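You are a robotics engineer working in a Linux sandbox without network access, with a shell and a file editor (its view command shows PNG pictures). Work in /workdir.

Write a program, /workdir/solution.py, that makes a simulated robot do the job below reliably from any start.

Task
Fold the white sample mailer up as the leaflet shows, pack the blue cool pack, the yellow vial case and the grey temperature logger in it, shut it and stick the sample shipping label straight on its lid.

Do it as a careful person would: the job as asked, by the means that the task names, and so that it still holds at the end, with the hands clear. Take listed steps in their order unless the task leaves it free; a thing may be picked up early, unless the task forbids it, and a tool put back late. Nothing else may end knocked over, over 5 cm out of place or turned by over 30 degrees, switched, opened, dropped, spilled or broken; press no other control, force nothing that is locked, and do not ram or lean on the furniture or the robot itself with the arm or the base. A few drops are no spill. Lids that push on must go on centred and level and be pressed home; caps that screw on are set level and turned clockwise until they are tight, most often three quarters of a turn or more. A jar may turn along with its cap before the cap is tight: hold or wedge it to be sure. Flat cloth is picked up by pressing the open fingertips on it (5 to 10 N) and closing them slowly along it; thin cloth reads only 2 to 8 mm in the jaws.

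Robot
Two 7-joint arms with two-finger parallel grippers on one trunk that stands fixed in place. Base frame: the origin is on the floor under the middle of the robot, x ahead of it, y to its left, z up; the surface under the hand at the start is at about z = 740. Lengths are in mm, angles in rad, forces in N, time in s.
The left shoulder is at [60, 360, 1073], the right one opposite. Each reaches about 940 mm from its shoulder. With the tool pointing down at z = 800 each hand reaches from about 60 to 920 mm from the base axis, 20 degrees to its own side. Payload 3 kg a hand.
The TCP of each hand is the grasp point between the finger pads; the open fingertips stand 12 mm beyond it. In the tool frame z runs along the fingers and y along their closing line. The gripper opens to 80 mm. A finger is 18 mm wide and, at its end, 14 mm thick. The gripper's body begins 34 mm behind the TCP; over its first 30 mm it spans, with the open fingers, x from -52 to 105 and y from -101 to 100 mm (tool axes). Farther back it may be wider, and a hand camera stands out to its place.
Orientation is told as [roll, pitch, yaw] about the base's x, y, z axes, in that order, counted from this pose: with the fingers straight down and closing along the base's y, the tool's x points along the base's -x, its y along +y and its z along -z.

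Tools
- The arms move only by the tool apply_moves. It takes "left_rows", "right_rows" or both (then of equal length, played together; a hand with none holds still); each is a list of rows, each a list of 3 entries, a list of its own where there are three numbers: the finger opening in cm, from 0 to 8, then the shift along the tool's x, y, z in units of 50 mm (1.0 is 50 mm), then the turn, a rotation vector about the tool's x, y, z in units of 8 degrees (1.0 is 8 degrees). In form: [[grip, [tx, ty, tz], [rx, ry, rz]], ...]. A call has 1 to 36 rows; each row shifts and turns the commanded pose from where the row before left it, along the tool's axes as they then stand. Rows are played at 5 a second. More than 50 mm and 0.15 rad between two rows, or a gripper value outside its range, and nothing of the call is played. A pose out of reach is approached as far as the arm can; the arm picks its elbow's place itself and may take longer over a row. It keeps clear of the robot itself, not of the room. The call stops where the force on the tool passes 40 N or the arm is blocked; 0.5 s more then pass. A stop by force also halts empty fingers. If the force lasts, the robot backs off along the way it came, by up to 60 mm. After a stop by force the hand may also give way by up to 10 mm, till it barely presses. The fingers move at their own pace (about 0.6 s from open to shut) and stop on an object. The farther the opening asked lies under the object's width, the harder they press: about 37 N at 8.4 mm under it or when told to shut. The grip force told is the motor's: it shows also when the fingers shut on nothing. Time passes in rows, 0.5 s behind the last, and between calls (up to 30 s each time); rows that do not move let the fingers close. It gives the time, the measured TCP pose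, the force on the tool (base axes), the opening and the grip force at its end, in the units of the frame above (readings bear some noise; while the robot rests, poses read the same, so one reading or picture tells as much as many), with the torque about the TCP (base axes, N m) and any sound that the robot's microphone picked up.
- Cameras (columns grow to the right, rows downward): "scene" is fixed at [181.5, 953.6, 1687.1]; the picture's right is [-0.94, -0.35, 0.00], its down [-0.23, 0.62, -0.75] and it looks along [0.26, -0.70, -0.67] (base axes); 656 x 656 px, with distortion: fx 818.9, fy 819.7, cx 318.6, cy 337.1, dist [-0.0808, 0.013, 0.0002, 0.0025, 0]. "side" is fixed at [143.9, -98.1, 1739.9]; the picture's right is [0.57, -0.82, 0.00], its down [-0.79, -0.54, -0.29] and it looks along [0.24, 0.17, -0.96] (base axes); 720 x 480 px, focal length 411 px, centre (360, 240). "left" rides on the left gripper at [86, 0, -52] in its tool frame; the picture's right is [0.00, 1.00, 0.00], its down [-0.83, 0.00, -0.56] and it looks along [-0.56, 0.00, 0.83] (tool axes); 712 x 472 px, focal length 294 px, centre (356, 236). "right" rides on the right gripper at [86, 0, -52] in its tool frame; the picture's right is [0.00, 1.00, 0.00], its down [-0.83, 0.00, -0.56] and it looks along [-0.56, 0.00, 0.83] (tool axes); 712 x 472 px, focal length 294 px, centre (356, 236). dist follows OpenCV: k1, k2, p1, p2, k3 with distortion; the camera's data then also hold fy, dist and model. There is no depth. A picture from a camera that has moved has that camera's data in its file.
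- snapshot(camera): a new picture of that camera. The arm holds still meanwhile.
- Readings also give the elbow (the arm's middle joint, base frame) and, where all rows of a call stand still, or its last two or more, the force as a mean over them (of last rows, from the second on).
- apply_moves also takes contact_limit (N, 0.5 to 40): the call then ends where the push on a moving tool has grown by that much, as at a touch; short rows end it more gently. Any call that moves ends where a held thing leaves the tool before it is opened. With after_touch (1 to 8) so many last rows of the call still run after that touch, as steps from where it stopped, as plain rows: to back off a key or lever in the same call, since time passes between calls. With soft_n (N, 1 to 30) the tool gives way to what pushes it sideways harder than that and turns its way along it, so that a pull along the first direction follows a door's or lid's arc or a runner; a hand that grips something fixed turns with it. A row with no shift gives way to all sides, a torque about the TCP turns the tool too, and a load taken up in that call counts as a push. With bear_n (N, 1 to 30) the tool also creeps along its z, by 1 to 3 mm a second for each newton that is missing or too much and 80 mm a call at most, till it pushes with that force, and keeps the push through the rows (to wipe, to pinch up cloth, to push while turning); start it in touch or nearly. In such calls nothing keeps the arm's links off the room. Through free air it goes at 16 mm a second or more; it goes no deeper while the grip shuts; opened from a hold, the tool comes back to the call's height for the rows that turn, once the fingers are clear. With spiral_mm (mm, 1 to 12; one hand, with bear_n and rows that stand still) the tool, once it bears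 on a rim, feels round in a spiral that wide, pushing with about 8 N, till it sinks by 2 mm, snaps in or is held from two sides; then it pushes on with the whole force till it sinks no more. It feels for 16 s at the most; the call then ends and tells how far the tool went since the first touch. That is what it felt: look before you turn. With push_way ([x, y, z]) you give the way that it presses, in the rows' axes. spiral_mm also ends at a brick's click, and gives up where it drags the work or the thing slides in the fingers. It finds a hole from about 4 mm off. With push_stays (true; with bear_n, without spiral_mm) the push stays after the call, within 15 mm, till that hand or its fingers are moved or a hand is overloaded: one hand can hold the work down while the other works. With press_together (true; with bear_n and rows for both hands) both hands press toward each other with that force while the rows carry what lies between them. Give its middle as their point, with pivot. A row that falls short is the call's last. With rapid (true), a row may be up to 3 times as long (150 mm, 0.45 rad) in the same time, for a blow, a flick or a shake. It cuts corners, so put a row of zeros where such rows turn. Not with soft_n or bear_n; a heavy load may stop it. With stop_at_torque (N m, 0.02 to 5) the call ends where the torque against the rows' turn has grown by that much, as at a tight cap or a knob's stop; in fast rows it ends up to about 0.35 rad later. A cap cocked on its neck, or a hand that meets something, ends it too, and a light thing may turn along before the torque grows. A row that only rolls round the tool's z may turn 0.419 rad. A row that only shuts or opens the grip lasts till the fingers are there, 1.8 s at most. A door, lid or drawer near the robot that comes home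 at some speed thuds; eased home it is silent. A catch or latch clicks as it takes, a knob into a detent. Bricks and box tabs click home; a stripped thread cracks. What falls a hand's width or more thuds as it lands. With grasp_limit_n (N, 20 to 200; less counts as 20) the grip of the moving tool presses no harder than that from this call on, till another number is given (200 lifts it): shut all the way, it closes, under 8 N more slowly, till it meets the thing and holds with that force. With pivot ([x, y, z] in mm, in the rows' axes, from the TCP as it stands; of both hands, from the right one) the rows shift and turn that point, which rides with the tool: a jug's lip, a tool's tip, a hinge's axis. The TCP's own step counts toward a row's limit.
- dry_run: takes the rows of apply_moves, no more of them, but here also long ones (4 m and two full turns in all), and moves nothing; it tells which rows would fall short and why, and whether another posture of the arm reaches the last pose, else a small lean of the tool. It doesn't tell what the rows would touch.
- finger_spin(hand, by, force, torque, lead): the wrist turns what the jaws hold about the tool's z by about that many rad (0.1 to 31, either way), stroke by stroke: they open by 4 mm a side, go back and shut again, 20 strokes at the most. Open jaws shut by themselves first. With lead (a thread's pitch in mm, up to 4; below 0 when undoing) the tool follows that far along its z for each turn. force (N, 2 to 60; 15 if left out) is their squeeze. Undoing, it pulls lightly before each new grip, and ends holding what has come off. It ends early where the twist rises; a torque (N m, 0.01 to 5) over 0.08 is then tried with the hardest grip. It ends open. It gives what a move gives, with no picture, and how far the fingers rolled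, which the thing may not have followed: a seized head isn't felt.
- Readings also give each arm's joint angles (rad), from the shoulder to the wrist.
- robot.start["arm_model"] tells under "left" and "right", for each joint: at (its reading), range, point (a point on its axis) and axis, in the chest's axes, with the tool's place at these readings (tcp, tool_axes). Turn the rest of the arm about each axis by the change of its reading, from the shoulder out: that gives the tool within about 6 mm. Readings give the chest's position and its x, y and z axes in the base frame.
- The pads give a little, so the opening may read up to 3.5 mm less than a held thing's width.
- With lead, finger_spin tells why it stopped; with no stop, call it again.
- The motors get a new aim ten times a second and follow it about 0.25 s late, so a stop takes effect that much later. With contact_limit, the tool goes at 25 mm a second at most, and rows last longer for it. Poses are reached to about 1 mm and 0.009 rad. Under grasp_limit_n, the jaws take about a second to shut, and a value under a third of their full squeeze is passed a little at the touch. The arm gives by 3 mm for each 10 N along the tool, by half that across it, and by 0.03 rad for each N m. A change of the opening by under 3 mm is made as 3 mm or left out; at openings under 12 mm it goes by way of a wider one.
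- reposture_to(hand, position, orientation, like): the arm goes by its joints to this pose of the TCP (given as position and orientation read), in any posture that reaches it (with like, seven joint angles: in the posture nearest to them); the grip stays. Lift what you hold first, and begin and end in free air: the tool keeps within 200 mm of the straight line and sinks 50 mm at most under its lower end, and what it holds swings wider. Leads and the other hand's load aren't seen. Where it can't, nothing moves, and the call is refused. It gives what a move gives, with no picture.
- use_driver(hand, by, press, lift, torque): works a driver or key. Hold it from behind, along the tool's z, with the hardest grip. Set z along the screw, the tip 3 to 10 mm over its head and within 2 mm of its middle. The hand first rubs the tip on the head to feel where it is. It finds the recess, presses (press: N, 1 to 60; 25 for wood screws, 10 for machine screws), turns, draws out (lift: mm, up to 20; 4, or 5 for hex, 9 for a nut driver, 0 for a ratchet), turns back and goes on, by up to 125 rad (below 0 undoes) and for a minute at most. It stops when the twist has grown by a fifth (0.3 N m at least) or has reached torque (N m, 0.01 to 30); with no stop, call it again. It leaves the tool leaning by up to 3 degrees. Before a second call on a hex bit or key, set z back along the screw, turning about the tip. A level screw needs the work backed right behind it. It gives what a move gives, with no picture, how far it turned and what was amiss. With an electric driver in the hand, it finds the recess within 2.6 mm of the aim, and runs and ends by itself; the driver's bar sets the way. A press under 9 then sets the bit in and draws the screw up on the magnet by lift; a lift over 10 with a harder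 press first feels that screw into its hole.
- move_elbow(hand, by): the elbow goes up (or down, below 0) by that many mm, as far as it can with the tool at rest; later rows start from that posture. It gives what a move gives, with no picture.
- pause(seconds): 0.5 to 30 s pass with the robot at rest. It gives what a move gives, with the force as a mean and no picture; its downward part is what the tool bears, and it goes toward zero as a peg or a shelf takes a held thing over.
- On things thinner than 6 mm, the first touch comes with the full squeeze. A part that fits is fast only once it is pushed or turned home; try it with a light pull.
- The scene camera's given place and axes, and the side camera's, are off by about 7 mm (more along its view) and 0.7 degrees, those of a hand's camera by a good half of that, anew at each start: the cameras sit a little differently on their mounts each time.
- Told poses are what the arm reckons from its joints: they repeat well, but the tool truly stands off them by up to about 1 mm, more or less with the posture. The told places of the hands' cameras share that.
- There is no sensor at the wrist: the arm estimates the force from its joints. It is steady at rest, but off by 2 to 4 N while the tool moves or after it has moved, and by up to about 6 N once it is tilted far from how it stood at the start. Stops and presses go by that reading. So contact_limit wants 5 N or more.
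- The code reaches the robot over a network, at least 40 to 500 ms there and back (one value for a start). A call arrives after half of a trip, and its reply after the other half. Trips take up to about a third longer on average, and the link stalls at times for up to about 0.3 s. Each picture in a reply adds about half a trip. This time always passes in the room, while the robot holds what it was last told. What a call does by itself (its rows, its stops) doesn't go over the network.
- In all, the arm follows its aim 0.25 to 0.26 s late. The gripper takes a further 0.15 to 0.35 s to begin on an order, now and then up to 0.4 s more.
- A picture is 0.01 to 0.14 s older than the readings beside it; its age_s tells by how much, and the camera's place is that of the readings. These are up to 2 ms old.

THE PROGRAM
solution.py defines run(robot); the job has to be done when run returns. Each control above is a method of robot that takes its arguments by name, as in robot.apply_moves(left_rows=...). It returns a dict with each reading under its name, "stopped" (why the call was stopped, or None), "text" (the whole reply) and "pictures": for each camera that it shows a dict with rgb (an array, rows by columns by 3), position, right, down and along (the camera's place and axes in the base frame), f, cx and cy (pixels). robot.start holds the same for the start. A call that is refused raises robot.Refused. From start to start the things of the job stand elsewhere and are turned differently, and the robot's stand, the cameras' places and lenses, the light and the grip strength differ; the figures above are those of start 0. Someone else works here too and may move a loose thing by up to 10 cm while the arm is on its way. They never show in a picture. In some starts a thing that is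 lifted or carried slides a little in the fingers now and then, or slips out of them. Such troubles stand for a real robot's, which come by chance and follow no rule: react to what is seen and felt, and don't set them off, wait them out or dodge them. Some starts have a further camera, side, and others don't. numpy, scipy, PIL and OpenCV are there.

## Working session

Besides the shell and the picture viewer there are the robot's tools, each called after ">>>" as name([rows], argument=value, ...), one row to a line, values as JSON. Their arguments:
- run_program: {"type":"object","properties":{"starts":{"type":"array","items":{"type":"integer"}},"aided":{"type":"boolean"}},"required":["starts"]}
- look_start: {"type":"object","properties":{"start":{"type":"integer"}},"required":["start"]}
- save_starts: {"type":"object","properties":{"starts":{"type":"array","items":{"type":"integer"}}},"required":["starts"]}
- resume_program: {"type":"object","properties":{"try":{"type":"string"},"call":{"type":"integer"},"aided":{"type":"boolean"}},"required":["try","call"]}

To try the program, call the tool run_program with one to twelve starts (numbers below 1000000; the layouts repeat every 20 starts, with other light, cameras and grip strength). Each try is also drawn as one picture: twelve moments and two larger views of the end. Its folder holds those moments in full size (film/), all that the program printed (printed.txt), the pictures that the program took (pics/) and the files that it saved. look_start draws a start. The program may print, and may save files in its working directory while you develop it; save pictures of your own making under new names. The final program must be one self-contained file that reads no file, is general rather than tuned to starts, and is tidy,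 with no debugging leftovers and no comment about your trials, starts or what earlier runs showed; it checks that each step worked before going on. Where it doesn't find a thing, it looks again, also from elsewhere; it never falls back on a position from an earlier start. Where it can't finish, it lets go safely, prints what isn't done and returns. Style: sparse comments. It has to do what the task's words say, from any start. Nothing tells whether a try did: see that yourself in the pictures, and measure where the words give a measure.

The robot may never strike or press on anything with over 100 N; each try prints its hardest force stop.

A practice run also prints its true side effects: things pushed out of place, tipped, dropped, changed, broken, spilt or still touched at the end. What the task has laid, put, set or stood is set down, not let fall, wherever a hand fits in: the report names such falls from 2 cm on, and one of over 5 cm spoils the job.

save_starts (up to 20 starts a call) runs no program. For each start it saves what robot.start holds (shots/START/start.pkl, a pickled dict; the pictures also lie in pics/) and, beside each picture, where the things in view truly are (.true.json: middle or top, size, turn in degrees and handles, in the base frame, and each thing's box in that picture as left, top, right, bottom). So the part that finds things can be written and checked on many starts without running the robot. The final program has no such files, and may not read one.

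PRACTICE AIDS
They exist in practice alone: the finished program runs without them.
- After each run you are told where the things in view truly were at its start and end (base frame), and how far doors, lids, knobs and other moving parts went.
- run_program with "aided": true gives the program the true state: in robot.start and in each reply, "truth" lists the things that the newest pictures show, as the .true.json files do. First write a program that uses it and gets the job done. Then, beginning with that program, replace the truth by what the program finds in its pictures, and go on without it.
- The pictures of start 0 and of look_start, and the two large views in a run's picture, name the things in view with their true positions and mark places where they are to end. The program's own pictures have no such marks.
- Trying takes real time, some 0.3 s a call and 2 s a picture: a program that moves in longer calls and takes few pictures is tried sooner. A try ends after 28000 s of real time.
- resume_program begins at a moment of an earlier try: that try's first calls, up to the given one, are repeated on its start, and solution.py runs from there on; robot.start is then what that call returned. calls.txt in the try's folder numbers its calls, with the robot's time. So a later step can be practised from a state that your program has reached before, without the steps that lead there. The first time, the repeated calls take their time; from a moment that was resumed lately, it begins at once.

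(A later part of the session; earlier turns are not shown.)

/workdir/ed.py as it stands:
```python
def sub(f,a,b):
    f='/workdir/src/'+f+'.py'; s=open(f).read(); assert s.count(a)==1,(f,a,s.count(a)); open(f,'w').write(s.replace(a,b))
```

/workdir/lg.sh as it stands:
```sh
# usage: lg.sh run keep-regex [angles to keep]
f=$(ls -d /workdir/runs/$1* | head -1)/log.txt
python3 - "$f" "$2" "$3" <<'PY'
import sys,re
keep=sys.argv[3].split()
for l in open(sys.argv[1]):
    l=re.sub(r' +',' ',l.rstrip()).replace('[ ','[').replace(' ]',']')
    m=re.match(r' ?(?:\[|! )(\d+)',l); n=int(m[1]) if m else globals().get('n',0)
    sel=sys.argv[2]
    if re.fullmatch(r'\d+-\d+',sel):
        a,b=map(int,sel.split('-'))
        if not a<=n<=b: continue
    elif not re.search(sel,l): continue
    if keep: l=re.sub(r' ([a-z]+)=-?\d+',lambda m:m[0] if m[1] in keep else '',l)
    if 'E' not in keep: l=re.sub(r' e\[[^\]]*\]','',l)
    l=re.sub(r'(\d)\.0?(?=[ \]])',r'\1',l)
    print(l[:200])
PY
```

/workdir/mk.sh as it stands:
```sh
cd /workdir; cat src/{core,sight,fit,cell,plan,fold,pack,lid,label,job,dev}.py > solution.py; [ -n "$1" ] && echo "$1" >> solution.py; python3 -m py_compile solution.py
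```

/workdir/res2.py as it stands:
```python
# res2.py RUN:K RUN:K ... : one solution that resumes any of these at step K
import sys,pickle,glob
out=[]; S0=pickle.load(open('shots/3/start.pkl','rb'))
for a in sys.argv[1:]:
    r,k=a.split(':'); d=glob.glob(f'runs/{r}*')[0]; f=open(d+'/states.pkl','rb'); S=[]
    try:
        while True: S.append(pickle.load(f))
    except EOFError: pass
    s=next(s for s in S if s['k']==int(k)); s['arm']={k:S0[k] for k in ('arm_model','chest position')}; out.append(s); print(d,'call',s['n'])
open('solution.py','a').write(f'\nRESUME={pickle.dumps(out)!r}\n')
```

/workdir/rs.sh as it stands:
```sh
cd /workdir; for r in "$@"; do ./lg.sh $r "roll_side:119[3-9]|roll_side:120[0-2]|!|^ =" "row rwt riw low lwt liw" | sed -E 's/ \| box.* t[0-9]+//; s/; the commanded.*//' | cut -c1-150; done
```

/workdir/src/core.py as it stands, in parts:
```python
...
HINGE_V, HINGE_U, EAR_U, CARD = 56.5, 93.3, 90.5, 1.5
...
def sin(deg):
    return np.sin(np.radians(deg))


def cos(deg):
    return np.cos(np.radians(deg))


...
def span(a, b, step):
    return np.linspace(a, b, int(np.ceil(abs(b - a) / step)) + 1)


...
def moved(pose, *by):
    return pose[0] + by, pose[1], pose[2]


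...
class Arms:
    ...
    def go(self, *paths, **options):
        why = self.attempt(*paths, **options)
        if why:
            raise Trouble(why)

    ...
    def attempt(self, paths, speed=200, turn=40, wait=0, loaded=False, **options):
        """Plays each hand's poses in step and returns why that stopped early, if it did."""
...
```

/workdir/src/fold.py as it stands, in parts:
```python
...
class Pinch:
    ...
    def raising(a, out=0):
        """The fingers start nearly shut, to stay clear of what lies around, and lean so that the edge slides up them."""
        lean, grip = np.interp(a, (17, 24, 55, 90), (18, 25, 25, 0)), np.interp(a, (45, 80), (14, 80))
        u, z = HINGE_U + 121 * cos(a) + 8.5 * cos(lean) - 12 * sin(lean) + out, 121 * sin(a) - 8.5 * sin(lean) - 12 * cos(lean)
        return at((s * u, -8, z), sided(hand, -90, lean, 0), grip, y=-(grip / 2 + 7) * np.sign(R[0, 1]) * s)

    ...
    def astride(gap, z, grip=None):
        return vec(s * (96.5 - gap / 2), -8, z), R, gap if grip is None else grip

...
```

```bash
cd /workdir; bash rs.sh 100 101 | sed -E 's/ l\[[^]]*\] F\[[^]]*\] g[0-9]+//'
```

```text
[222 roll_side:1193] r[104.9 -9.1 46.4] F[2 1 -1] g80 riw=60 row=32 rwt=44
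[223 roll_side:1195] r[83.9 -7.2 51.7] F[12 0 12] g41 riw=58 row=60 rwt=36
 ! 224 stopped in row 8 (right hand): the force on the tool passed its limit at 42 N
[224 roll_side:1198] r[87.1 -6.2 48.7] F[4 -1 2] g41 riw=61 row=55 rwt=39
 ! 226 stopped in row 15 (right hand): the force on the tool passed its limit at 40 N
[226 roll_side:1198] r[90.1 -4.5 43.2] F[4 1 6] g41 riw=70 row=50 rwt=36
 ! 228 stopped in row 16 (right hand): the held thing left the tool
[228 roll_side:1198] r[87.1 -7.3 28.4] F[1 3 1] g35 riw=92 row=46 rwt=30
[230 roll_side:1198] r[87.1 -7.1 27.9] F[-7 -1 15] g35 riw=93 row=46 rwt=29
[231 roll_side:1198] r[86.8 -7 27.8] F[-6 -2 22] g34 riw=94 row=46 rwt=29
[232 roll_side:1198] r[86.7 -6.9 27.6] F[-4 -4 29] g34 riw=94 row=46 rwt=29
[233 roll_side:1198] r[86.3 -6.9 28.1] F[7 0 7] g33 riw=100 row=47 rwt=22
[234 roll_side:1198] r[88.1 -7.7 27.9] F[-7 3 5] g33 riw=102 row=48 rwt=20
[235 roll_side:1198] r[88.2 -7.6 27.9] F[-4 -1 16] g33 riw=102 row=48 rwt=20
[236 roll_side:1198] r[88 -7.4 27.5] F[-2 -4 25] g33 riw=102 row=47 rwt=20
[237 roll_side:1198] r[87.9 -7.3 27.4] F[0 -4 29] g33 riw=102 row=47 rwt=20
[238 roll_side:1198] r[86.6 -6.5 27.5] F[8 1 8] g33 riw=104 row=48 rwt=18
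[239 roll_side:1198] r[88 -7.3 27.9] F[-8 4 3] g32 riw=105 row=48 rwt=17
[240 roll_side:1198] r[88.1 -7.3 27.9] F[-4 -1 15] g32 riw=105 row=48 rwt=17
[241 roll_side:1198] r[88.2 -7.2 27.8] F[-2 -2 24] g32 riw=105 row=48 rwt=17
[242 roll_side:1198] r[88.2 -7.1 27.7] F[0 -5 31] g32 riw=105 row=48 rwt=17
[243 roll_side:1202] r[89.3 -7.7 33.6] F[-5 4 -3] g33 low=2 riw=104 row=47 rwt=18
 = 0.62 [555.1 65.1 -84] err [1.2 0.8] 1 lfe:87/70 lbe:85/68 rfe:89/75 rw:57/26 rt:3/15 ri:-1/49
[262 roll_side:1193] r[105.5 -9.1 43.9] F[0 1 2] g79 low=5 riw=48 row=13 rwt=13
[263 roll_side:1195] r[81.4 -9.4 44.3] F[1 2 -2] g34 low=5 riw=62 row=15 rwt=21
[264 roll_side:1198] r[79.5 -9.1 29.8] F[1 1 0] g36 low=5 riw=73 row=2 rwt=28
[265 roll_side:1198] r[84.4 -8.1 26.7] F[-1 1 5] g26 low=5 riw=80 rwt=19
[266 roll_side:1198] r[93.3 -8.6 27.1] F[0 3 3] g3 low=5 riw=78 rwt=12
[267 roll_side:1198] r[93 -8.4 26.3] F[2 -1 14] g3 low=5 riw=81 rwt=9
[268 roll_side:1198] r[92.9 -7.5 24.8] F[3 -3 20] g3 low=5 riw=91
[269 roll_side:1198] r[92.3 -7.4 24.1] F[3 -5 26] g3 low=5 riw=92
[270 roll_side:1198] r[84.7 -8.2 25.7] F[2 2 3] g26 low=5 riw=88 rwt=10
[271 roll_side:1198] r[93.2 -8.3 26.6] F[1 3 4] g3 low=5 riw=81 rwt=9
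[272 roll_side:1198] r[92.9 -8.1 25.8] F[2 0 14] g3 low=5 riw=85 rwt=5
[273 roll_side:1198] r[93.3 -7.5 24.7] F[3 -3 21] g3 low=5 riw=91
[274 roll_side:1198] r[92.6 -7.4 24.1] F[3 -4 26] g3 low=5 riw=92
[275 roll_side:1198] r[84.4 -8.2 25.8] F[1 2 4] g26 low=5 riw=89 rwt=10
[276 roll_side:1198] r[93.2 -8.1 26.6] F[2 2 6] g3 low=5 riw=82 rwt=8
[277 roll_side:1198] r[93.2 -7.9 25.7] F[2 0 14] g3 low=5 riw=86 rwt=5
[278 roll_side:1198] r[92.5 -7.4 24.7] F[3 -1 21] g3 low=5 riw=91
[279 roll_side:1198] r[92.5 -7 24] F[3 -3 27] g3 low=5 riw=92
[280 roll_side:1202] r[92.8 -9 32.8] F[2 0 -3] g30 low=5 riw=67 row=4 rwt=17
 = 0.66 [551.6 62.9 -82.4] err [-0.1 0.4] 0.4 lfe:87/70 lbe:85/71 rt:61/17 ri:-0/63
 = 0.66 [544.3 65.1 -90] err [0.1 0.7] -0 lfe:87/70 lbe:85/71 rt:61/17 ri:-0/63
[315 roll_side:1193] r[105.4 -8.9 45.5] F[-1 2 1] g79 low=5 riw=54 row=6 rwt=16
[316 roll_side:1195] r[80.9 -9 45.2] F[3 3 -1] g32 low=5 riw=54 row=9 rwt=16
[317 roll_side:1198] r[79.1 -9.5 30.2] F[0 2 0] g35 low=5 riw=59 row=3 rwt=18
[318 roll_side:1198] r[84.4 -9.2 25.7] F[-1 2 0] g27 low=5 riw=57 rwt=17
[319 roll_side:1198] r[90.9 -9.4 25.3] F[-2 4 0] g3 low=5 riw=54 rwt=16
[320 roll_side:1198] r[90.7 -8.8 24.3] F[0 2 8] g3 low=5 riw=56 rwt=15
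[321 roll_side:1198] r[91 -7.9 22.4] F[0 1 12] g3 low=5 riw=65 rwt=5
[322 roll_side:1198] r[91.3 -7.5 21.6] F[2 -1 17] g3 low=4 riw=70
[323 roll_side:1198] r[83.8 -9.2 25.5] F[3 4 -2] g26 low=3 riw=65 rwt=12
[324 roll_side:1198] r[90.9 -9.1 25.2] F[-3 4 -2] g3 low=3 riw=57 rwt=12
[325 roll_side:1198] r[90.5 -8.5 24.3] F[-1 1 6] g3 low=2 riw=57 rwt=13
[326 roll_side:1198] r[90.9 -8.2 23.5] F[0 0 12] g3 riw=59 rwt=10
[327 roll_side:1198] r[90.9 -8.2 23.5] F[2 -1 19] g3 riw=60 rwt=9
[328 roll_side:1198] r[83.9 -9 25.1] F[3 5 0] g26 low=2 riw=67 rwt=10
[329 roll_side:1198] r[91.2 -9.2 25.4] F[-2 3 -1] g3 low=2 riw=56 rwt=13
[330 roll_side:1198] r[90.9 -8.9 24.8] F[0 0 10] g3 riw=56 rwt=13
[331 roll_side:1198] r[90.8 -8.8 24.8] F[1 -2 16] g3 riw=56 rwt=13
[332 roll_side:1198] r[90.8 -8.6 24.4] F[3 -4 22] g3 riw=56 rwt=14
[333 roll_side:1202] r[91.6 -9.3 34.6] F[0 2 -4] g30 low=1 riw=57 row=5 rwt=13
 = 0.70 [542.8 65.2 -89.3] err [0.2 0.2] 0.3 lfe:87/70 lbe:85/75 rt:57/13 ri:-2/57
 ! 350 stopped in row 3 (right hand): the force on the tool passed its limit at 40 N
 = 0.66 [539 64.5 -89] err [-0.5 1] -0 lfe:87/71 lbe:85/74 rt:58/14 ri:-2/57
[261 roll_side:1193] r[104.5 -9 45.7] F[-2 0 1] g79 riw=42 row=90 rwt=99
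[262 roll_side:1195] r[80.8 -8.9 46] F[-1 -2 1] g32 riw=42 row=90 rwt=99
[263 roll_side:1198] r[78.9 -9.3 30.5] F[-1 1 4] g36 riw=50 row=90 rwt=99
[264 roll_side:1198] r[82.5 -8.8 27.3] F[-3 1 5] g26 riw=60 row=90 rwt=99
[265 roll_side:1198] r[90.4 -8.4 28.3] F[-6 0 7] g16 riw=96 row=89 rwt=75
[266 roll_side:1198] r[90.5 -8.3 28.3] F[-1 -4 20] g16 riw=97 row=89 rwt=74
[267 roll_side:1198] r[90.6 -8 28.2] F[2 -7 31] g16 riw=98 row=89 rwt=74
[268 roll_side:1198] r[90.6 -7.8 28.1] F[2 -7 37] g15 riw=98 row=89 rwt=74
[269 roll_side:1198] r[85.9 -7.9 28.5] F[7 -2 10] g26 riw=98 row=90 rwt=73
[270 roll_side:1198] r[90.5 -8 28.5] F[-4 0 6] g15 riw=98 row=89 rwt=74
[271 roll_side:1198] r[90.7 -7.9 28.5] F[-1 -4 19] g15 riw=100 row=89 rwt=73
[272 roll_side:1198] r[90.8 -7.7 28.5] F[0 -4 29] g15 riw=100 row=89 rwt=73
[273 roll_side:1198] r[90.9 -7.5 28.6] F[2 -7 34] g15 riw=100 row=89 rwt=73
[274 roll_side:1198] r[86 -7.8 28.5] F[7 -1 11] g26 riw=101 row=90 rwt=71
[275 roll_side:1198] r[90.6 -7.6 28.5] F[-3 2 9] g14 riw=101 row=89 rwt=72
[276 roll_side:1198] r[91 -7.6 28.6] F[-1 0 17] g13 riw=103 row=90 rwt=71
[277 roll_side:1198] r[91 -7.4 28.5] F[3 -4 28] g13 riw=104 row=90 rwt=71
[278 roll_side:1198] r[91 -7.1 28.5] F[5 -5 39] g13 riw=104 row=90 rwt=71
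[279 roll_side:1202] r[92.1 -8.9 34.4] F[1 0 0] g30 riw=104 row=90 rwt=71
 = 0.72 [488.2 -2.3 -90.9] err [0.7 0.8] -0.1 lfe:87/78 rt:89/71 ri:90/103
[299 roll_side:1193] r[105.2 -7.7 45.1] F[-2 1 0] g79 riw=75 row=86 rwt=58
[300 roll_side:1195] r[86.2 -5.8 44.5] F[10 2 -1] g32 riw=82 row=91 rwt=62
[301 roll_side:1198] r[83.4 -6.3 31.8] F[10 1 7] g34 riw=87 row=91 rwt=63
[302 roll_side:1198] r[85.9 -6.5 29.4] F[5 0 13] g27 riw=96 row=90 rwt=63
[303 roll_side:1198] r[94 -6.6 29.2] F[8 -3 14] g10 riw=113 row=90 rwt=66
[304 roll_side:1198] r[94.4 -6.6 29.2] F[9 -6 26] g10 riw=114 row=90 rwt=66
 ! 305 stopped in row 5 (right hand): the force on the tool passed its limit at 40 N
[305 roll_side:1198] r[94.1 -5.2 28.9] F[0 1 0] g10 riw=112 row=90 rwt=68
 ! 307 stopped in row 13 (right hand): the force on the tool passed its limit at 41 N
[307 roll_side:1198] r[93.2 -4.4 28.9] F[-1 1 1] g9 riw=112 row=90 rwt=68
[309 roll_side:1198] r[86.3 -6.1 28.8] F[7 0 12] g26 riw=91 row=90 rwt=70
[310 roll_side:1198] r[92 -6.5 28.7] F[2 1 13] g12 riw=106 row=90 rwt=70
[311 roll_side:1198] r[92.4 -6.5 28.7] F[7 -2 23] g11 riw=107 row=90 rwt=70
[312 roll_side:1198] r[92.4 -6.4 28.7] F[9 -5 34] g11 riw=108 row=90 rwt=70
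 ! 313 stopped in row 3 (right hand): the force on the tool passed its limit at 43 N
[313 roll_side:1198] r[92.3 -5.7 28.8] F[0 1 2] g9 riw=111 row=90 rwt=69
[315 roll_side:1198] r[84.5 -6.8 28.9] F[4 1 9] g26 riw=90 row=90 rwt=70
[316 roll_side:1198] r[91.2 -6.8 28.7] F[1 0 10] g10 riw=109 row=90 rwt=70
[317 roll_side:1198] r[91.6 -6.8 28.7] F[4 -3 23] g9 riw=110 row=90 rwt=70
[318 roll_side:1198] r[91.6 -6.7 28.7] F[6 -6 33] g9 riw=110 row=90 rwt=70
 ! 319 stopped in row 3 (right hand): the force on the tool passed its limit at 40 N
[319 roll_side:1198] r[91.2 -5.7 28.7] F[-1 1 6] g9 riw=110 row=90 rwt=70
[321 roll_side:1202] r[91.8 -8.5 33.9] F[0 -1 0] g30 riw=96 row=89 rwt=70
 = 0.72 [500 -4 -91.9] err [-0 1] -0.1 rt:116/52 ri:90/62
[340 roll_side:1193] r[104.9 -7.8 46.2] F[-2 0 2] g78 riw=62 row=51 rwt=52
[341 roll_side:1195] r[82.1 -8.2 47.8] F[3 -1 6] g39 riw=102 row=83 rwt=-8
 ! 342 stopped in row 14 (right hand): the held thing left the tool
[342 roll_side:1198] r[81.5 -8.4 30.8] F[1 1 1] g36 riw=96 row=74 rwt=22
[344 roll_side:1198] r[82.8 -7.9 30.6] F[-1 -6 15] g33 riw=114 row=74 rwt=5
[345 roll_side:1198] r[86.1 -8.1 30.5] F[-15 -2 11] g33 riw=115 row=74 rwt=4
[346 roll_side:1198] r[86.2 -8.1 30.5] F[-15 -5 24] g33 riw=115 row=74 rwt=4
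[347 roll_side:1198] r[86.3 -8 30.4] F[-13 -8 34] g33 riw=116 row=74 rwt=4
 ! 348 stopped in row 3 (right hand): the force on the tool passed its limit at 45 N
[348 roll_side:1198] r[86.5 -7.2 30.6] F[-3 1 4] g32 riw=121 row=74 rwt=-2
[350 roll_side:1198] r[86.4 -7.6 30.6] F[8 -3 19] g32 riw=121 row=75 rwt=-3
[351 roll_side:1198] r[86.6 -7.7 30.6] F[-11 1 14] g32 riw=121 row=75 rwt=-3
[352 roll_side:1198] r[86.7 -7.6 30.6] F[-8 -3 28] g32 riw=121 row=74 rwt=-3
 ! 353 stopped in row 4 (right hand): the force on the tool passed its limit at 40 N
[353 roll_side:1198] r[86.5 -7.3 30.7] F[-3 1 1] g32 riw=123 row=75 rwt=-5
 ! 355 stopped in row 11 (right hand): the force on the tool passed its limit at 43 N
[355 roll_side:1198] r[86.1 -6.4 30.6] F[0 0 7] g32 riw=124 row=75 rwt=-6
[357 roll_side:1198] r[86 -6.4 30.6] F[6 -1 21] g32 riw=124 row=75 rwt=-6
[358 roll_side:1198] r[86.6 -6.6 30.6] F[-11 4 16] g32 riw=124 row=75 rwt=-6
[359 roll_side:1198] r[86.8 -6.4 30.5] F[-9 0 29] g32 riw=124 row=75 rwt=-6
 ! 360 stopped in row 4 (right hand): the force on the tool passed its limit at 41 N
[360 roll_side:1198] r[86.3 -6 30.4] F[1 -1 10] g32 riw=124 row=75 rwt=-6
 ! 362 stopped in row 11 (right hand): the force on the tool passed its limit at 41 N
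[362 roll_side:1198] r[86.3 -5.9 30.4] F[2 -2 5] g32 riw=125 row=75 rwt=-7
[364 roll_side:1202] r[89.8 -6.8 31.5] F[-6 2 -1] g32 riw=123 row=75 rwt=-4
 = 0.69 [503.1 -6.3 -92.4] err [2.6 1] 0.4 lfe:87/71 rw:80/41 rt:89/2 ri:89/59
[387 roll_side:1193] r[105.1 -7.7 45.5] F[2 2 3] g79 low=2 lwt=1 riw=98 row=16 rwt=30
[388 roll_side:1195] r[81.4 -7.4 46.4] F[2 2 2] g32 low=2 lwt=1 riw=112 row=26 rwt=43
[389 roll_side:1198] r[78.9 -7.8 30.4] F[0 1 0] g36 low=2 lwt=1 riw=124 row=25 rwt=52
[390 roll_side:1198] r[83.6 -8 25.3] F[0 1 3] g26 low=2 lwt=1 riw=130 row=20 rwt=50
[391 roll_side:1198] r[93.6 -7.8 25.6] F[3 -1 2] g3 low=2 lwt=1 riw=132 row=23 rwt=48
[392 roll_side:1198] r[93.5 -6.9 23.8] F[3 0 11] g3 low=2 lwt=1 riw=133 row=22 rwt=50
[393 roll_side:1198] r[93.4 -6 21.4] F[4 1 13] g3 low=2 lwt=1 riw=133 row=14 rwt=50
[394 roll_side:1198] r[93.7 -5.8 20.1] F[5 -1 18] g3 lwt=1 riw=133 row=9 rwt=50
[395 roll_side:1198] r[83.9 -7.8 25.5] F[0 -1 1] g26 lwt=1 riw=131 row=12 rwt=46
[396 roll_side:1198] r[92.8 -8.6 25.5] F[2 0 1] g3 lwt=1 riw=132 row=10 rwt=44
[397 roll_side:1198] r[92.8 -8.6 25.4] F[5 -4 13] g3 lwt=1 riw=132 row=10 rwt=44
[398 roll_side:1198] r[92.6 -8.5 25.3] F[7 -7 23] g3 lwt=1 riw=132 row=10 rwt=44
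[399 roll_side:1198] r[92.7 -7.9 22.9] F[8 -7 23] g3 lwt=1 riw=134 row=11 rwt=46
 ! 400 stopped in row 3 (right hand): the force on the tool passed its limit at 40 N
[400 roll_side:1198] r[89.8 -7.9 18.7] F[-1 1 0] g26 lwt=1 riw=137 rwt=45
[402 roll_side:1198] r[92.9 -8.5 24] F[2 0 -1] g3 lwt=1 riw=134 row=7 rwt=44
[403 roll_side:1198] r[92.8 -8.2 22.6] F[3 -3 6] g3 lwt=1 riw=134 row=7 rwt=44
[404 roll_side:1198] r[92.5 -7.5 21.4] F[6 -3 14] g3 lwt=1 riw=135 row=8 rwt=46
[405 roll_side:1198] r[92.4 -7.5 21.3] F[7 -4 18] g3 lwt=1 riw=135 row=8 rwt=46
[406 roll_side:1202] r[91.9 -8.5 34.3] F[-1 1 -1] g30 lwt=1 riw=125 row=9 rwt=41
 = 0.74 [502.3 -8.2 -92.5] err [0.8 0.8] 0.5 lfe:87/69 rt:90/14
```

```bash
cd /workdir; for r in 096 098 100; do ./lg.sh $r "213-222" "E row rwt riw fw" | sed -E 's/ l\[[^]]*\] e\[[^]]*\] F\[[^]]*\] g[0-9]+//' | grep -v hold_ears; echo; done; ls runs/100_start123/film | head -20
```

```text
[213 roll_side:1185] r[279.1 -19.8 222.6] e[-0.9 0.2 0.3] F[1 0 0] g80 | box [-1.2 0.1 1] y-0.1 t0 riw=1 rwt=1
[217 bear:335] | box [-0.2 0.1 1] y-0.1 t0 fw=86
[218 roll_side:1189] r[250.2 -7.7 142.3] e[-0.4 0.3 0.9] F[1 -1 0] g51 | box [-0.2 0.1 1] y-0.1 t0 fw=86 riw=1
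[219 roll_side:1191] r[230.6 -8.7 51.6] e[0.1 -0.7 0.2] F[2 -1 0] g14 | box [-0.2 0.1 1] y-0.1 t0 fw=86 riw=1 rwt=1
[220 roll_side:1192] r[148.5 -8.5 121.2] e[-0.3 -0.5 -0.1] F[3 1 -1] g80 | box [-0.2 0.1 2] y-0.1 t0 riw=5 row=85 rwt=6
[221 roll_side:1193] r[103.9 -8.8 46] e[-0.9 -0.8 0.7] F[-1 2 4] g80 | box [-0.2 0.1 1] y-0.1 t0 riw=41 row=90 rwt=99
[222 roll_side:1195] r[80.3 -8.5 45.3] e[-0.3 -0.5 0] F[1 1 -1] g32 | box [-0.2 0.1 1] y-0.1 t0 riw=43 row=90 rwt=98

[213 roll_side:1185] r[278.9 -19.8 222.6] e[-1.1 0.2 0.3] F[1 0 0] g80 | box [-1.2 0.1 1] y-0.1 t0 riw=1 rwt=1
[217 bear:335] | box [-1.2 0.1 1] y-0.1 t0 fw=86
[218 roll_side:1189] r[250.2 -8.1 141.8] e[-0.3 -0.1 0.4] F[1 -1 2] g57 | box [-0.2 0.1 1] y-0.1 t0 fw=86 riw=1
[219 roll_side:1191] r[230.2 -7.6 51.1] e[-0.4 0.4 -0.3] F[2 0 1] g14 | box [-0.2 0.1 1] y-0.1 t0 fw=86 riw=1 rwt=1
[220 roll_side:1192] r[148.2 -8 122.1] e[-0.6 0 0.8] F[4 -1 0] g80 | box [-1.2 0.1 2] y-0.1 t0 riw=5 row=85 rwt=6
[221 roll_side:1193] r[103.7 -7.8 47] e[-1.1 0.2 1.7] F[-2 3 3] g80 | box [-1.2 0.1 1] y-0.1 t0 riw=41 row=90 rwt=99
[222 roll_side:1195] r[80.2 -7.7 46.5] e[-0.4 0.3 1.2] F[1 1 0] g31 | box [-0.2 0.1 1] y-0.1 t0 riw=42 row=89 rwt=98

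[213 roll_side:1185] r[278.9 -19.8 222.6] e[-1.1 0.2 0.3] F[1 0 0] g80 | box [-1.2 0.1 1] y-0.1 t0 riw=1 rwt=1
[218 bear:335] | box [-0.2 -0.9 1] y-0.1 t0 fw=88
[219 roll_side:1189] r[249.1 -8 142.1] e[-1.4 -0 0.7] F[1 2 0] g50 | box [-0.2 -0.9 1] y-0.1 t0 fw=88 riw=1
[220 roll_side:1191] r[231.2 -8.8 52.1] e[0.7 -0.8 0.7] F[2 1 0] g14 | box [-0.2 -0.9 1] y-0.1 t0 fw=88 riw=1 rwt=1
[221 roll_side:1192] r[149.4 -8.3 122.8] e[0.6 -0.3 1.5] F[5 1 2] g80 | box [-1.2 -0.9 1] y-0.1 t0 riw=22 row=57 rwt=29
[222 roll_side:1193] r[104.9 -9.1 46.4] e[0.1 -1.1 1.1] F[2 1 -1] g80 | box [-1.2 -0.9 1] y-0.1 t0 riw=60 row=32 rwt=44

00_540s.png
01_573s.png
02_606s.png
03_641s.png
04_675s.png
05_711s.png
06_748s.png
07_788s.png
08_832s.png
09_882s.png
10_930s.png
11_941s.png
```

```bash
cd /workdir; python3 - <<'E'
from ed import sub
sub('fold','''    def raising(a, out=0):''','''    def raising(a, out=0, grip=14):''')
sub('fold','''        lean, grip = np.interp(a, (17, 24, 55, 90), (18, 25, 25, 0)), np.interp(a, (45, 80), (14, 80))
        u, z = HINGE_U + 121 * cos(a) + 8.5 * cos(lean) - 12 * sin(lean) + out, 121 * sin(a) - 8.5 * sin(lean) - 12 * cos(lean)
''','''        lean = np.interp(a, (17, 24, 55, 90), (18, 25, 25, 0))
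        u, z = HINGE_U + 123 * cos(a) + 8.5 * cos(lean) - 12 * sin(lean) + out, 123 * sin(a) - 8.5 * sin(lean) - 12 * cos(lean)
''')
sub('fold','''    cell.go({hand: moved(raising(first, 12), s * 20, 0, 90)})
''','''    cell.go({hand: moved(raising(first, 12), s * 20, 0, 90)}, wait=2)
''')
sub('fold','''    cell.go({hand: [raising(a) for a in span(first, 90, 12)]}, 50)
''','''    cell.go({hand: [raising(a) for a in span(first, 90, 8)]}, 50)
    cell.go({hand: [raising(90, 2, grip) for grip in span(14, 80, 7)]}, 20)
''')
sub('fold','''        for squeeze in ((36, 30), (26, 25), (10, 25, 0), (10, 20, 0), (10, 16, 0), (10, 13, 0))[1 * (k > 0):]:
            cell.attempt({hand: astride(*squeeze)}, 8, wait=4, grasp_limit_n=20)
''','''        for *squeeze, newtons in ((36, 30, 36, 200), (26, 25, 26, 200), (10, 25, 0, 200), (10, 20, 0, 200), (10, 17, 0, 20), (10, 14, 0, 20))[k > 0:]:
            cell.attempt({hand: astride(*squeeze)}, 8, wait=4, grasp_limit_n=newtons)
''')
sub('job',"dict.fromkeys(('front', 'back', wall, f'{hand} top', f'{hand} inner'), 90))","dict.fromkeys(('front', 'back', wall, f'{hand} top', f'{hand} inner'), 90), 2)")
E
bash mk.sh "STOP=8"; python3 res2.py 095_start123:7 094_start112:7 094_start119:7 >/dev/null; cat > rs.sh <<'E'
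cd /workdir; for r in "$@"; do ./lg.sh $r "roll_side|!|^ =" "row rwt riw low lwt liw" | sed -E 's/ \| box.* t[0-9]+//; s/; the commanded.*//; s/ l\[[^]]*\] F\[[^]]*\] g[0-9]+//; s/ roll_side//' | cut -c1-150 | sed -n '4,19p'; echo; done
E
```

```text
(no output)
```

>>> resume_program(try="095_start123", call=212, aided=true)

```text
start 123: the program ran to its end; ended at 615 s after 28 calls; force stops 0; side effects: none; picture: runs/102_start123/film.png
truly, at the start (base frame, mm): white sample mailer middle [574.0, -62.0, 741.0], turned -72.0 degrees; blue cool pack middle [537.0, 258.0, 748.0], turned -130.0 degrees; white sample mailer inside top [578.0, -61.0, 743.0], turned -72.0 degrees; yellow vial case middle [781.0, 265.0, 749.0], turned 170.0 degrees; grey temperature logger middle [543.0, -330.0, 748.0], turned -169.0 degrees; sample shipping label middle [709.0, -341.0, 815.0], turned -67.0 degrees; label feeder middle [748.0, -325.0, 777.0], turned -67.0 degrees; white sample mailer right inner wall middle [633.0, -239.0, 741.0], turned to 0.0 degrees (shut 90.0, open 0.0); white sample mailer left lid wing middle [703.0, 90.0, 741.0], turned to 0.0 degrees (shut 90.0, open 0.0); white sample mailer right wall top middle [623.0, -209.0, 741.0], turned to 0.0 degrees (shut 90.0, open 0.0); white sample mailer left back ear middle [618.0, 74.0, 741.0], turned to 0.0 degrees (shut 90.0, open 0.0); white sample mailer right front ear middle [531.0, -197.0, 741.0], turned to -0.0 degrees (shut 90.0, open 0.0); white sample mailer right outer wall middle [613.0, -178.0, 741.0], turned to -0.0 degrees (shut 90.0, open 0.0); white sample mailer left inner wall middle [515.0, 115.0, 741.0], turned to 0.0 degrees (shut 90.0, open 0.0); white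 sample mailer left wall top middle [525.0, 85.0, 741.0], turned to 0.0 degrees (shut 90.0, open 0.0); white sample mailer left outer wall middle [536.0, 54.0, 741.0], turned to -0.0 degrees (shut 90.0, open 0.0)
truly, at the end (base frame, mm): white sample mailer middle [545.0, 66.0, 741.0], turned -90.0 degrees; blue cool pack middle [534.0, 378.0, 748.0], turned -130.0 degrees; white sample mailer inside top [549.0, 66.0, 743.0], turned -90.0 degrees; yellow vial case middle [777.0, 301.0, 749.0], turned 170.0 degrees; grey temperature logger middle [543.0, -330.0, 748.0], turned -169.0 degrees; sample shipping label middle [709.0, -341.0, 815.0], turned -67.0 degrees; white sample mailer left lid wing middle [601.0, 169.0, 855.0], turned to 1.3 degrees (shut 90.0, open 0.0); white sample mailer right lid wing middle [603.0, -37.0, 855.0], turned to 1.3 degrees (shut 90.0, open 0.0); white sample mailer tuck flap middle [604.0, 66.0, 935.0], turned to -0.0 degrees (shut 90.0, open 0.0); white sample mailer right wall top middle [545.0, -25.0, 800.0], turned to 89.9 degrees (shut 90.0, open 0.0); white sample mailer lid middle [603.0, 66.0, 854.0], turned to -0.4 degrees (shut 90.0, open 0.0); white sample mailer left front ear middle [511.0, 160.0, 770.0], turned to 79.0 degrees (shut 90.0, open 0.0); white sample mailer right outer wall middle [545.0, -28.0, 771.0], turned to 89.5 degrees (shut 90.0, open 0.0); white sample mailer right front ear middle [512.0, -25.0, 770.0], turned to 89.5 degrees (shut 90.0, open 0.0); white sample mailer right inner wall middle [545.0, -21.0, 771.0], turned to 89.4 degrees (shut 90.0, open 0.0); white sample mailer left back ear middle [576.0, 158.0, 769.0], turned to 83.6 degrees (shut 90.0, open 0.0)
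truly, parts that move: white sample mailer right inner wall turns from 90 (shut) to 0 (open) degrees: 0 at the start, 0 to 104 on the way, 89.4 at the end; white sample mailer left lid wing turns from 90 (shut) to 0 (open) degrees: 0 at the start, 0 to 1.4 on the way, 1.3 at the end; white sample mailer right wall top turns from 90 (shut) to 0 (open) degrees: 0 at the start, 0 to 98.8 on the way, 89.9 at the end; white sample mailer left back ear turns from 90 (shut) to 0 (open) degrees: 0 at the start, 0 to 85.8 on the way, 83.6 at the end; white sample mailer right front ear turns from 90 (shut) to 0 (open) degrees: -0 at the start, -0 to 89.5 on the way, 89.5 at the end; white sample mailer right outer wall turns from 90 (shut) to 0 (open) degrees: -0 at the start, -0 to 89.9 on the way, 89.5 at the end; white sample mailer left inner wall turns from 90 (shut) to 0 (open) degrees: 0 at the start, 0 to 0.5 on the way, 0.4 at the end; white sample mailer left wall top turns from 90 (shut) to 0 (open) degrees: 0 at the start, 0 to 0.7 on the way, 0.7 at the end
DONE
```

>>> resume_program(try="094_start119", call=252, aided=true)

```text
start 119: the program ran to its end; ended at 595 s after 28 calls; force stops 0; side effects: none; picture: runs/103_start119/film.png
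truly, at the start (base frame, mm): white sample mailer middle [460.0, -79.0, 741.0], turned -113.0 degrees; blue cool pack middle [451.0, 214.0, 748.0], turned -174.0 degrees; white sample mailer inside top [463.0, -81.0, 743.0], turned -113.0 degrees; yellow vial case middle [619.0, 245.0, 749.0], turned 21.0 degrees; grey temperature logger middle [472.0, -433.0, 748.0], turned -126.0 degrees; sample shipping label middle [618.0, -394.0, 815.0], turned -78.0 degrees; label feeder middle [660.0, -385.0, 777.0], turned -78.0 degrees; white sample mailer left front ear middle [427.0, 59.0, 741.0], turned to -0.0 degrees (shut 90.0, open 0.0); white sample mailer left outer wall middle [508.0, 34.0, 741.0], turned to -0.0 degrees (shut 90.0, open 0.0); white sample mailer front wall middle [381.0, -46.0, 741.0], turned to 0.0 degrees (shut 90.0, open 0.0); white sample mailer left wall top middle [520.0, 63.0, 741.0], turned to 0.0 degrees (shut 90.0, open 0.0); white sample mailer left inner wall middle [533.0, 93.0, 741.0], turned to 0.0 degrees (shut 90.0, open 0.0); white sample mailer right lid wing middle [576.0, -241.0, 741.0], turned to 0.0 degrees (shut 90.0, open 0.0); white sample mailer right back ear middle [492.0, -218.0, 741.0], turned to 0.0 degrees (shut 90.0, open 0.0); white sample mailer left back ear middle [582.0, -7.0, 741.0], turned to 0.0 degrees (shut 90.0, open 0.0); white sample mailer right inner wall middle [386.0, -251.0, 741.0], turned to 0.0 degrees (shut 90.0, open 0.0)
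truly, at the end (base frame, mm): white sample mailer middle [488.0, 0.0, 741.0], turned -90.0 degrees; blue cool pack middle [454.0, 300.0, 748.0], turned -174.0 degrees; white sample mailer inside top [492.0, 0.0, 743.0], turned -90.0 degrees; yellow vial case middle [576.0, 301.0, 749.0], turned 22.0 degrees; grey temperature logger middle [472.0, -433.0, 748.0], turned -126.0 degrees; sample shipping label middle [618.0, -394.0, 815.0], turned -78.0 degrees; white sample mailer left lid wing middle [543.0, 103.0, 855.0], turned to 1.3 degrees (shut 90.0, open 0.0); white sample mailer right lid wing middle [543.0, -103.0, 855.0], turned to -1.4 degrees (shut 90.0, open 0.0); white sample mailer tuck flap middle [542.0, 0.0, 935.0], turned to -0.0 degrees (shut 90.0, open 0.0); white sample mailer right wall top middle [488.0, -90.0, 800.0], turned to 82.7 degrees (shut 90.0, open 0.0); white sample mailer lid middle [543.0, 0.0, 854.0], turned to -0.7 degrees (shut 90.0, open 0.0); white sample mailer left front ear middle [457.0, 92.0, 769.0], turned to 85.8 degrees (shut 90.0, open 0.0); white sample mailer right outer wall middle [488.0, -93.0, 771.0], turned to 89.6 degrees (shut 90.0, open 0.0); white sample mailer right inner wall middle [488.0, -86.0, 772.0], turned to 96.5 degrees (shut 90.0, open 0.0); white sample mailer right front ear middle [456.0, -90.0, 769.0], turned to 89.5 degrees (shut 90.0, open 0.0); white sample mailer left back ear middle [520.0, 92.0, 769.0], turned to 86.0 degrees (shut 90.0, open 0.0)
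truly, parts that move: white sample mailer left front ear turns from 90 (shut) to 0 (open) degrees: -0 at the start, -0 to 90.7 on the way, 85.8 at the end; white sample mailer left outer wall turns from 90 (shut) to 0 (open) degrees: -0 at the start, -0 to 0.9 on the way, 0.6 at the end; white sample mailer front wall turns from 90 (shut) to 0 (open) degrees: 0 at the start, 0 to 90.1 on the way, 90 at the end; white sample mailer left wall top turns from 90 (shut) to 0 (open) degrees: 0 at the start, 0 to 0 on the way, 0 at the end; white sample mailer left inner wall turns from 90 (shut) to 0 (open) degrees: 0 at the start, 0 to 0 on the way, -0 at the end; white sample mailer right lid wing turns from 90 (shut) to 0 (open) degrees: 0 at the start, -1.9 to 0 on the way, -1.4 at the end; white sample mailer right back ear turns from 90 (shut) to 0 (open) degrees: 0 at the start, 0 to 89.5 on the way, 89.5 at the end; white sample mailer left back ear turns from 90 (shut) to 0 (open) degrees: 0 at the start, 0 to 98.4 on the way, 86 at the end
DONE
```

```bash
cd /workdir; bash rs.sh 102 103
```

```text
[220:1192] r[116.3 -8.5 123.4] F[4 1 -2] g14 riw=5 row=85 rwt=6
[221:1193] r[150.6 -8.7 123.5] F[-1 2 -3] g80 riw=4 row=85 rwt=5
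[222:1194] r[103.8 -8.3 45.6] F[-2 3 2] g80 riw=42 row=90 rwt=99
[223:1196] r[80.4 -7.9 45.9] F[2 1 0] g32 riw=42 row=89 rwt=98
[224:1199] r[78.1 -8.3 31.2] F[-1 4 1] g36 riw=50 row=89 rwt=98
[225:1199] r[81.7 -7.8 28.8] F[-3 4 5] g25 riw=61 row=90 rwt=98
[226:1199] r[89.9 -7.7 29.5] F[-5 1 6] g9 riw=104 row=90 rwt=76
[227:1199] r[90 -7.6 29.5] F[-2 -3 17] g9 riw=104 row=90 rwt=76
 ! 228 heard: click, click
[228:1199] r[89.9 -7.2 28.2] F[0 -3 21] g9 riw=100 row=90 rwt=81
[229:1199] r[89.9 -7.1 27.9] F[1 -6 28] g9 riw=99 row=90 rwt=82
[230:1203] r[91.4 -8 34.9] F[0 4 -3] g30 riw=89 row=90 rwt=90
[231:1204] r[278.9 -20.2 222.7] F[2 1 0] g80
[233:1209]
 = 0.75 [544.6 64.9 -89.6] err [-1.1 0.4] -0.4

[260:1192] r[115.8 -8.4 123.4] F[3 0 0] g14 riw=6 row=84 rwt=7
[261:1193] r[151.1 -8.3 124.2] F[-1 0 0] g80 riw=4 row=85 rwt=5
[262:1194] r[104.7 -8.9 46.3] F[-3 0 3] g80 riw=72 row=90 rwt=70
[263:1196] r[81.4 -8.9 46.7] F[2 1 3] g32 riw=77 row=87 rwt=66
[264:1199] r[78.9 -9.2 31.3] F[-1 1 2] g36 riw=82 row=87 rwt=67
[265:1199] r[82.8 -8.3 28.7] F[-1 0 5] g24 riw=89 row=89 rwt=72
[266:1199] r[88.5 -8.4 28.2] F[-8 1 3] g9 riw=104 row=90 rwt=76
[267:1199] r[88.5 -8.4 28.2] F[-6 -3 16] g9 riw=104 row=90 rwt=76
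[268:1199] r[88.5 -8.3 28.1] F[-4 -5 23] g9 riw=103 row=90 rwt=77
 ! 269 heard: click, click
[269:1199] r[88.4 -8.3 27.7] F[-3 -7 31] g10 riw=100 row=90 rwt=81
[270:1203] r[91.7 -8.8 35.4] F[0 -1 -1] g30 riw=96 row=90 rwt=83
[271:1204] r[280.1 -20.1 223.7] F[0 1 0] g80
[273:1209]
 = 0.76 [487.5 -0.2 -90.4] err [-0.2 0.5] 0.4 ri:88/96
```

```bash
cd /workdir; python3 - <<'E'
from ed import sub
sub('fold','''    cell.go({hand: astride(10, 34, 30)}, 15, wait=3)
''','''    cell.go({hand: astride(10, 32, 30)}, 15, wait=3)
    cell.attempt({hand: astride(10, 19, 30)}, 10, wait=2)
''')
sub('job',"f'{hand} inner'), 90), 2)","f'{hand} inner'), 90))")
E
for s in 120 122 124 127 132 135 136 137 139; do bash sum.sh 095_start$s | sed 's/; the commanded pose.*//'; done
```

```text
== runs/095_start120
 |-1:SURVEY 300.6 [463.3 90.9 158.1] start [393.6 35. -90.] home [548.6 175. -90.]  |0: |1:    76 |2: 76,38 |3: 78,1 |4:
   ! 170 right hand OOR: row 3 (row 3: joint 6, 7 at its end (1 is at the shoulder); short by 12.0 mm and 0.017 rad)
  75,73,86,88 |5: 75,72,86,87 |6: 33 |7:
   ! 265 stopped in row 2 (right hand): force at 40 N
 88,89,89,90,89 lfe:88/78 |8:
   ! 291 right hand OOR: row 19 (row 19: the arm is stretched; short by 4.0 mm and 0.017 rad)
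 31 |9: 91,89,90,90,88 |10:  |11:  |12:  |13: 2,97 |14: 1,97,49 |15: 92,87 |16: 104 |17: 104
  DONE fly.r6
== runs/095_start122
 |-1:SURVEY 350.5 [469.4 36.7 252.4] start [443.6 0. -90.] home [508.6 30. -90.]  |0: |1:   76 |2: 77,36 |3: 78,1 |4:  76,72,88,87 |5: 76,72,86,86 |6: 32 |7: 89,91,89,90,88 |8: 31 |9: 90,90,90,89,88 |10:  |11:  |12:
   ! 337 stopped in row 7 (right hand): the force on the tool changed by as much as was asked
  packing the logger: stopped in row 7 (right hand): the force on the tool changed by as much as was asked
   |13: 0,97 |14:
   ! 408 stopped in row 1 (right hand): force at 40 N
  folding the left wing and the tuck flap: stopped in row 1 (right hand): force at 40 N
 -0,-1,-3 -1,97,52 |15: 91,88 |16: 91 |17: 91
  DONE fly.r6
== runs/095_start124
 |-1:SURVEY 400.3 [573.3 122.3 -80.7] start [493.4 115. -90.] home [558.4 185. -90.]  |0: |1:   76 |2: 76,38 |3: 79,1 |4:  75,73,87,89 |5: 75,74,86,88 |6: 31 |7: 91,91,90,90,89 lfe:89/79 |8:
   ! 271 right hand OOR: row 19 (row 19: the arm is stretched; short by 8.0 mm and 0.052 rad)
 27 |9: 89,90,91,90,89 |10:  |11:  |12:  |13: 1,97 |14: 1,97,50 |15: 92,88 |16: 92 |17: 92
  DONE fly.r1
== runs/095_start127
 |-1:SURVEY 251.3 [423.6 -64.9 -64.6] start [344.3 40. -90.] home [489.3 75. -90.]  |0: |1:  
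   ! 75 right hand OOR: row 6 (row 6: the arm would meet the robot's body; short by 3.0 mm and 0.07 rad)
 76 |2: 76,38 |3: 79,1 |4:  75,73,86,85 |5: 76,73,84,89 |6: 32 |7: 89,90,90,88,88 lfe:85/76 |8: 26 |9: 90,90,88,90,89 |10:  |11:  |12:  |13: 1,98 |14: 0,98,50 |15: 93,88 |16: 92 |17: 89
  DONE carry.l4
== runs/095_start132
 |-1:SURVEY 251.1 [388.3 -9.2 -87.3] start [344.1 65. -90.] home [484.1 190. -90.]  |0: |1:  
   ! 62 right hand OOR: row 6 (row 6: the arm would meet the robot's body; short by 2.0 mm and 0.052 rad)
 76 |2: 76,37 |3: 78,2 |4:
   ! 147 right hand OOR: row 4 (row 4: joint 5, 6, 7 at its end (1 is at the shoulder); short by 10.0 mm and 0.0 rad)
 
   ! 178 right hand OOR: row 4 (row 4: joint 5, 6, 7 at its end (1 is at the shoulder); short by 11.0 mm and 0.0 rad)
 75,72,88,88 |5: 75,64,81,89 |6: 28 |7: 89,88,90,90,88 |8: 28 |9:
   ! 294 stopped in row 2 (left hand): force at 40 N
 91,89,90,89,89 |10:  |11:  |12:
   dry 354 left hand would fall short: row 5, 6, 7, 8, 9 (row 5: the arm would meet the other arm; short by 20.0 mm and 0.017 rad; a
  |13: 3,97 |14: 0,98,50 |15: 92,86 |16:
   refused 467 reposture_to it found no way there; nothing moved inspect_label lay_label
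   refused 469 reposture_to it found no way there; nothing moved inspect_label lay_label
 90 |17: 91
  DONE carry.l4 fly.r6 fly.r5 take.r4 pack.r4
== runs/095_start135
 |-1:SURVEY 400.9 [541.9 -58.8 255.1] start [494. 0. -90.] home [494. -20. -90.]  |0: |1:    77 |2: 77,37 |3: 78,1 |4:  76,65,81,89 |5: 77,62,83,86 |6: 29 |7: 90,89,90,90,88 |8: 27 |9: 91,89,89,89,88 |10:  |11:  |12:  |13: 3,97 |14: 1,96,51 |15: 93,85 |16: 103 |17: 102
  DONE fly.r1
== runs/095_start136
 |-1:SURVEY 400.8 [650.6 -54.1 124.7] start [493.9 0. -90.] home [493.9 -20. -90.]  |0:
   ! 51 stopped in row 7 (left hand): the force on the tool changed by as much as was asked
  clearing the bench: stopped in row 7 (left hand): the force on the tool changed by as much as was asked
 |1:    75 |2: 75,38 |3: 78,1 |4:  74,73,85,89 |5: 74,74,88,87 |6: 32 |7: 89,90,90,90,89 |8: 32 |9: 90,90,90,90,89 |10:
  packing the cool pack: the load slipped out of the fingers
 
  packing the cool pack: the load slipped out of the fingers
   |11:  |12:
  packing the logger: the load slipped out of the fingers
 
  packing the logger: the load slipped out of the fingers
    |13:  2,96 |14: 1,97,51 |15: 92,88 |16:
   refused 629 reposture_to it found no way there; nothing moved inspect_label lay_label
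   refused 631 reposture_to it found no way there; nothing moved inspect_label lay_label
   refused 632 reposture_to it found no way there; nothing moved inspect_label lay_label
   refused 634 reposture_to it found no way there; nothing moved inspect_label lay_label
 89 |17: 90
  DONE fly.r1
== runs/095_start137
 |-1:SURVEY 352.0 [438.3 35. -90.] start [445. 45. -90.] home [560. 120. -90.]  |0: |1:   77 |2: 77,34 |3: 78,1 |4:
   ! 147 right hand OOR: row 3 (row 3: joint 6, 7 at its end (1 is at the shoulder); short by 12.0 mm and 0.017 rad)
  77,72,89,86 |5: 76,65,81,88 |6: 32 |7: 89,90,90,89,88 lfe:87/74 rbe:81/90 |8: 24 |9: 90,91,89,90,89 |10:  |11:  |12:  |13: 1,95 |14: 0,99,52 |15: 92,88 |16: 90 |17: 90
  DONE fly.r1 fly.r6
== runs/095_start139
 |-1:SURVEY 350.5 [459.4 -80.3 246.8] start [443.6 0. -90.] home [493.6 0. -90.]  |0: |1:   75 |2: 76,37 |3: 78,1 |4:  76,72,87,88 |5: 76,63,82,87 |6: 29 |7: 90,90,90,90,88 lfe:88/79 rbe:81/90 |8: 28 |9: 91,90,89,89,88 |10:  |11:  |12:  |13: 1,96 |14: 1,97,50 |15: 92,88 |16: 90 |17: 91
  DONE fly.r6
```

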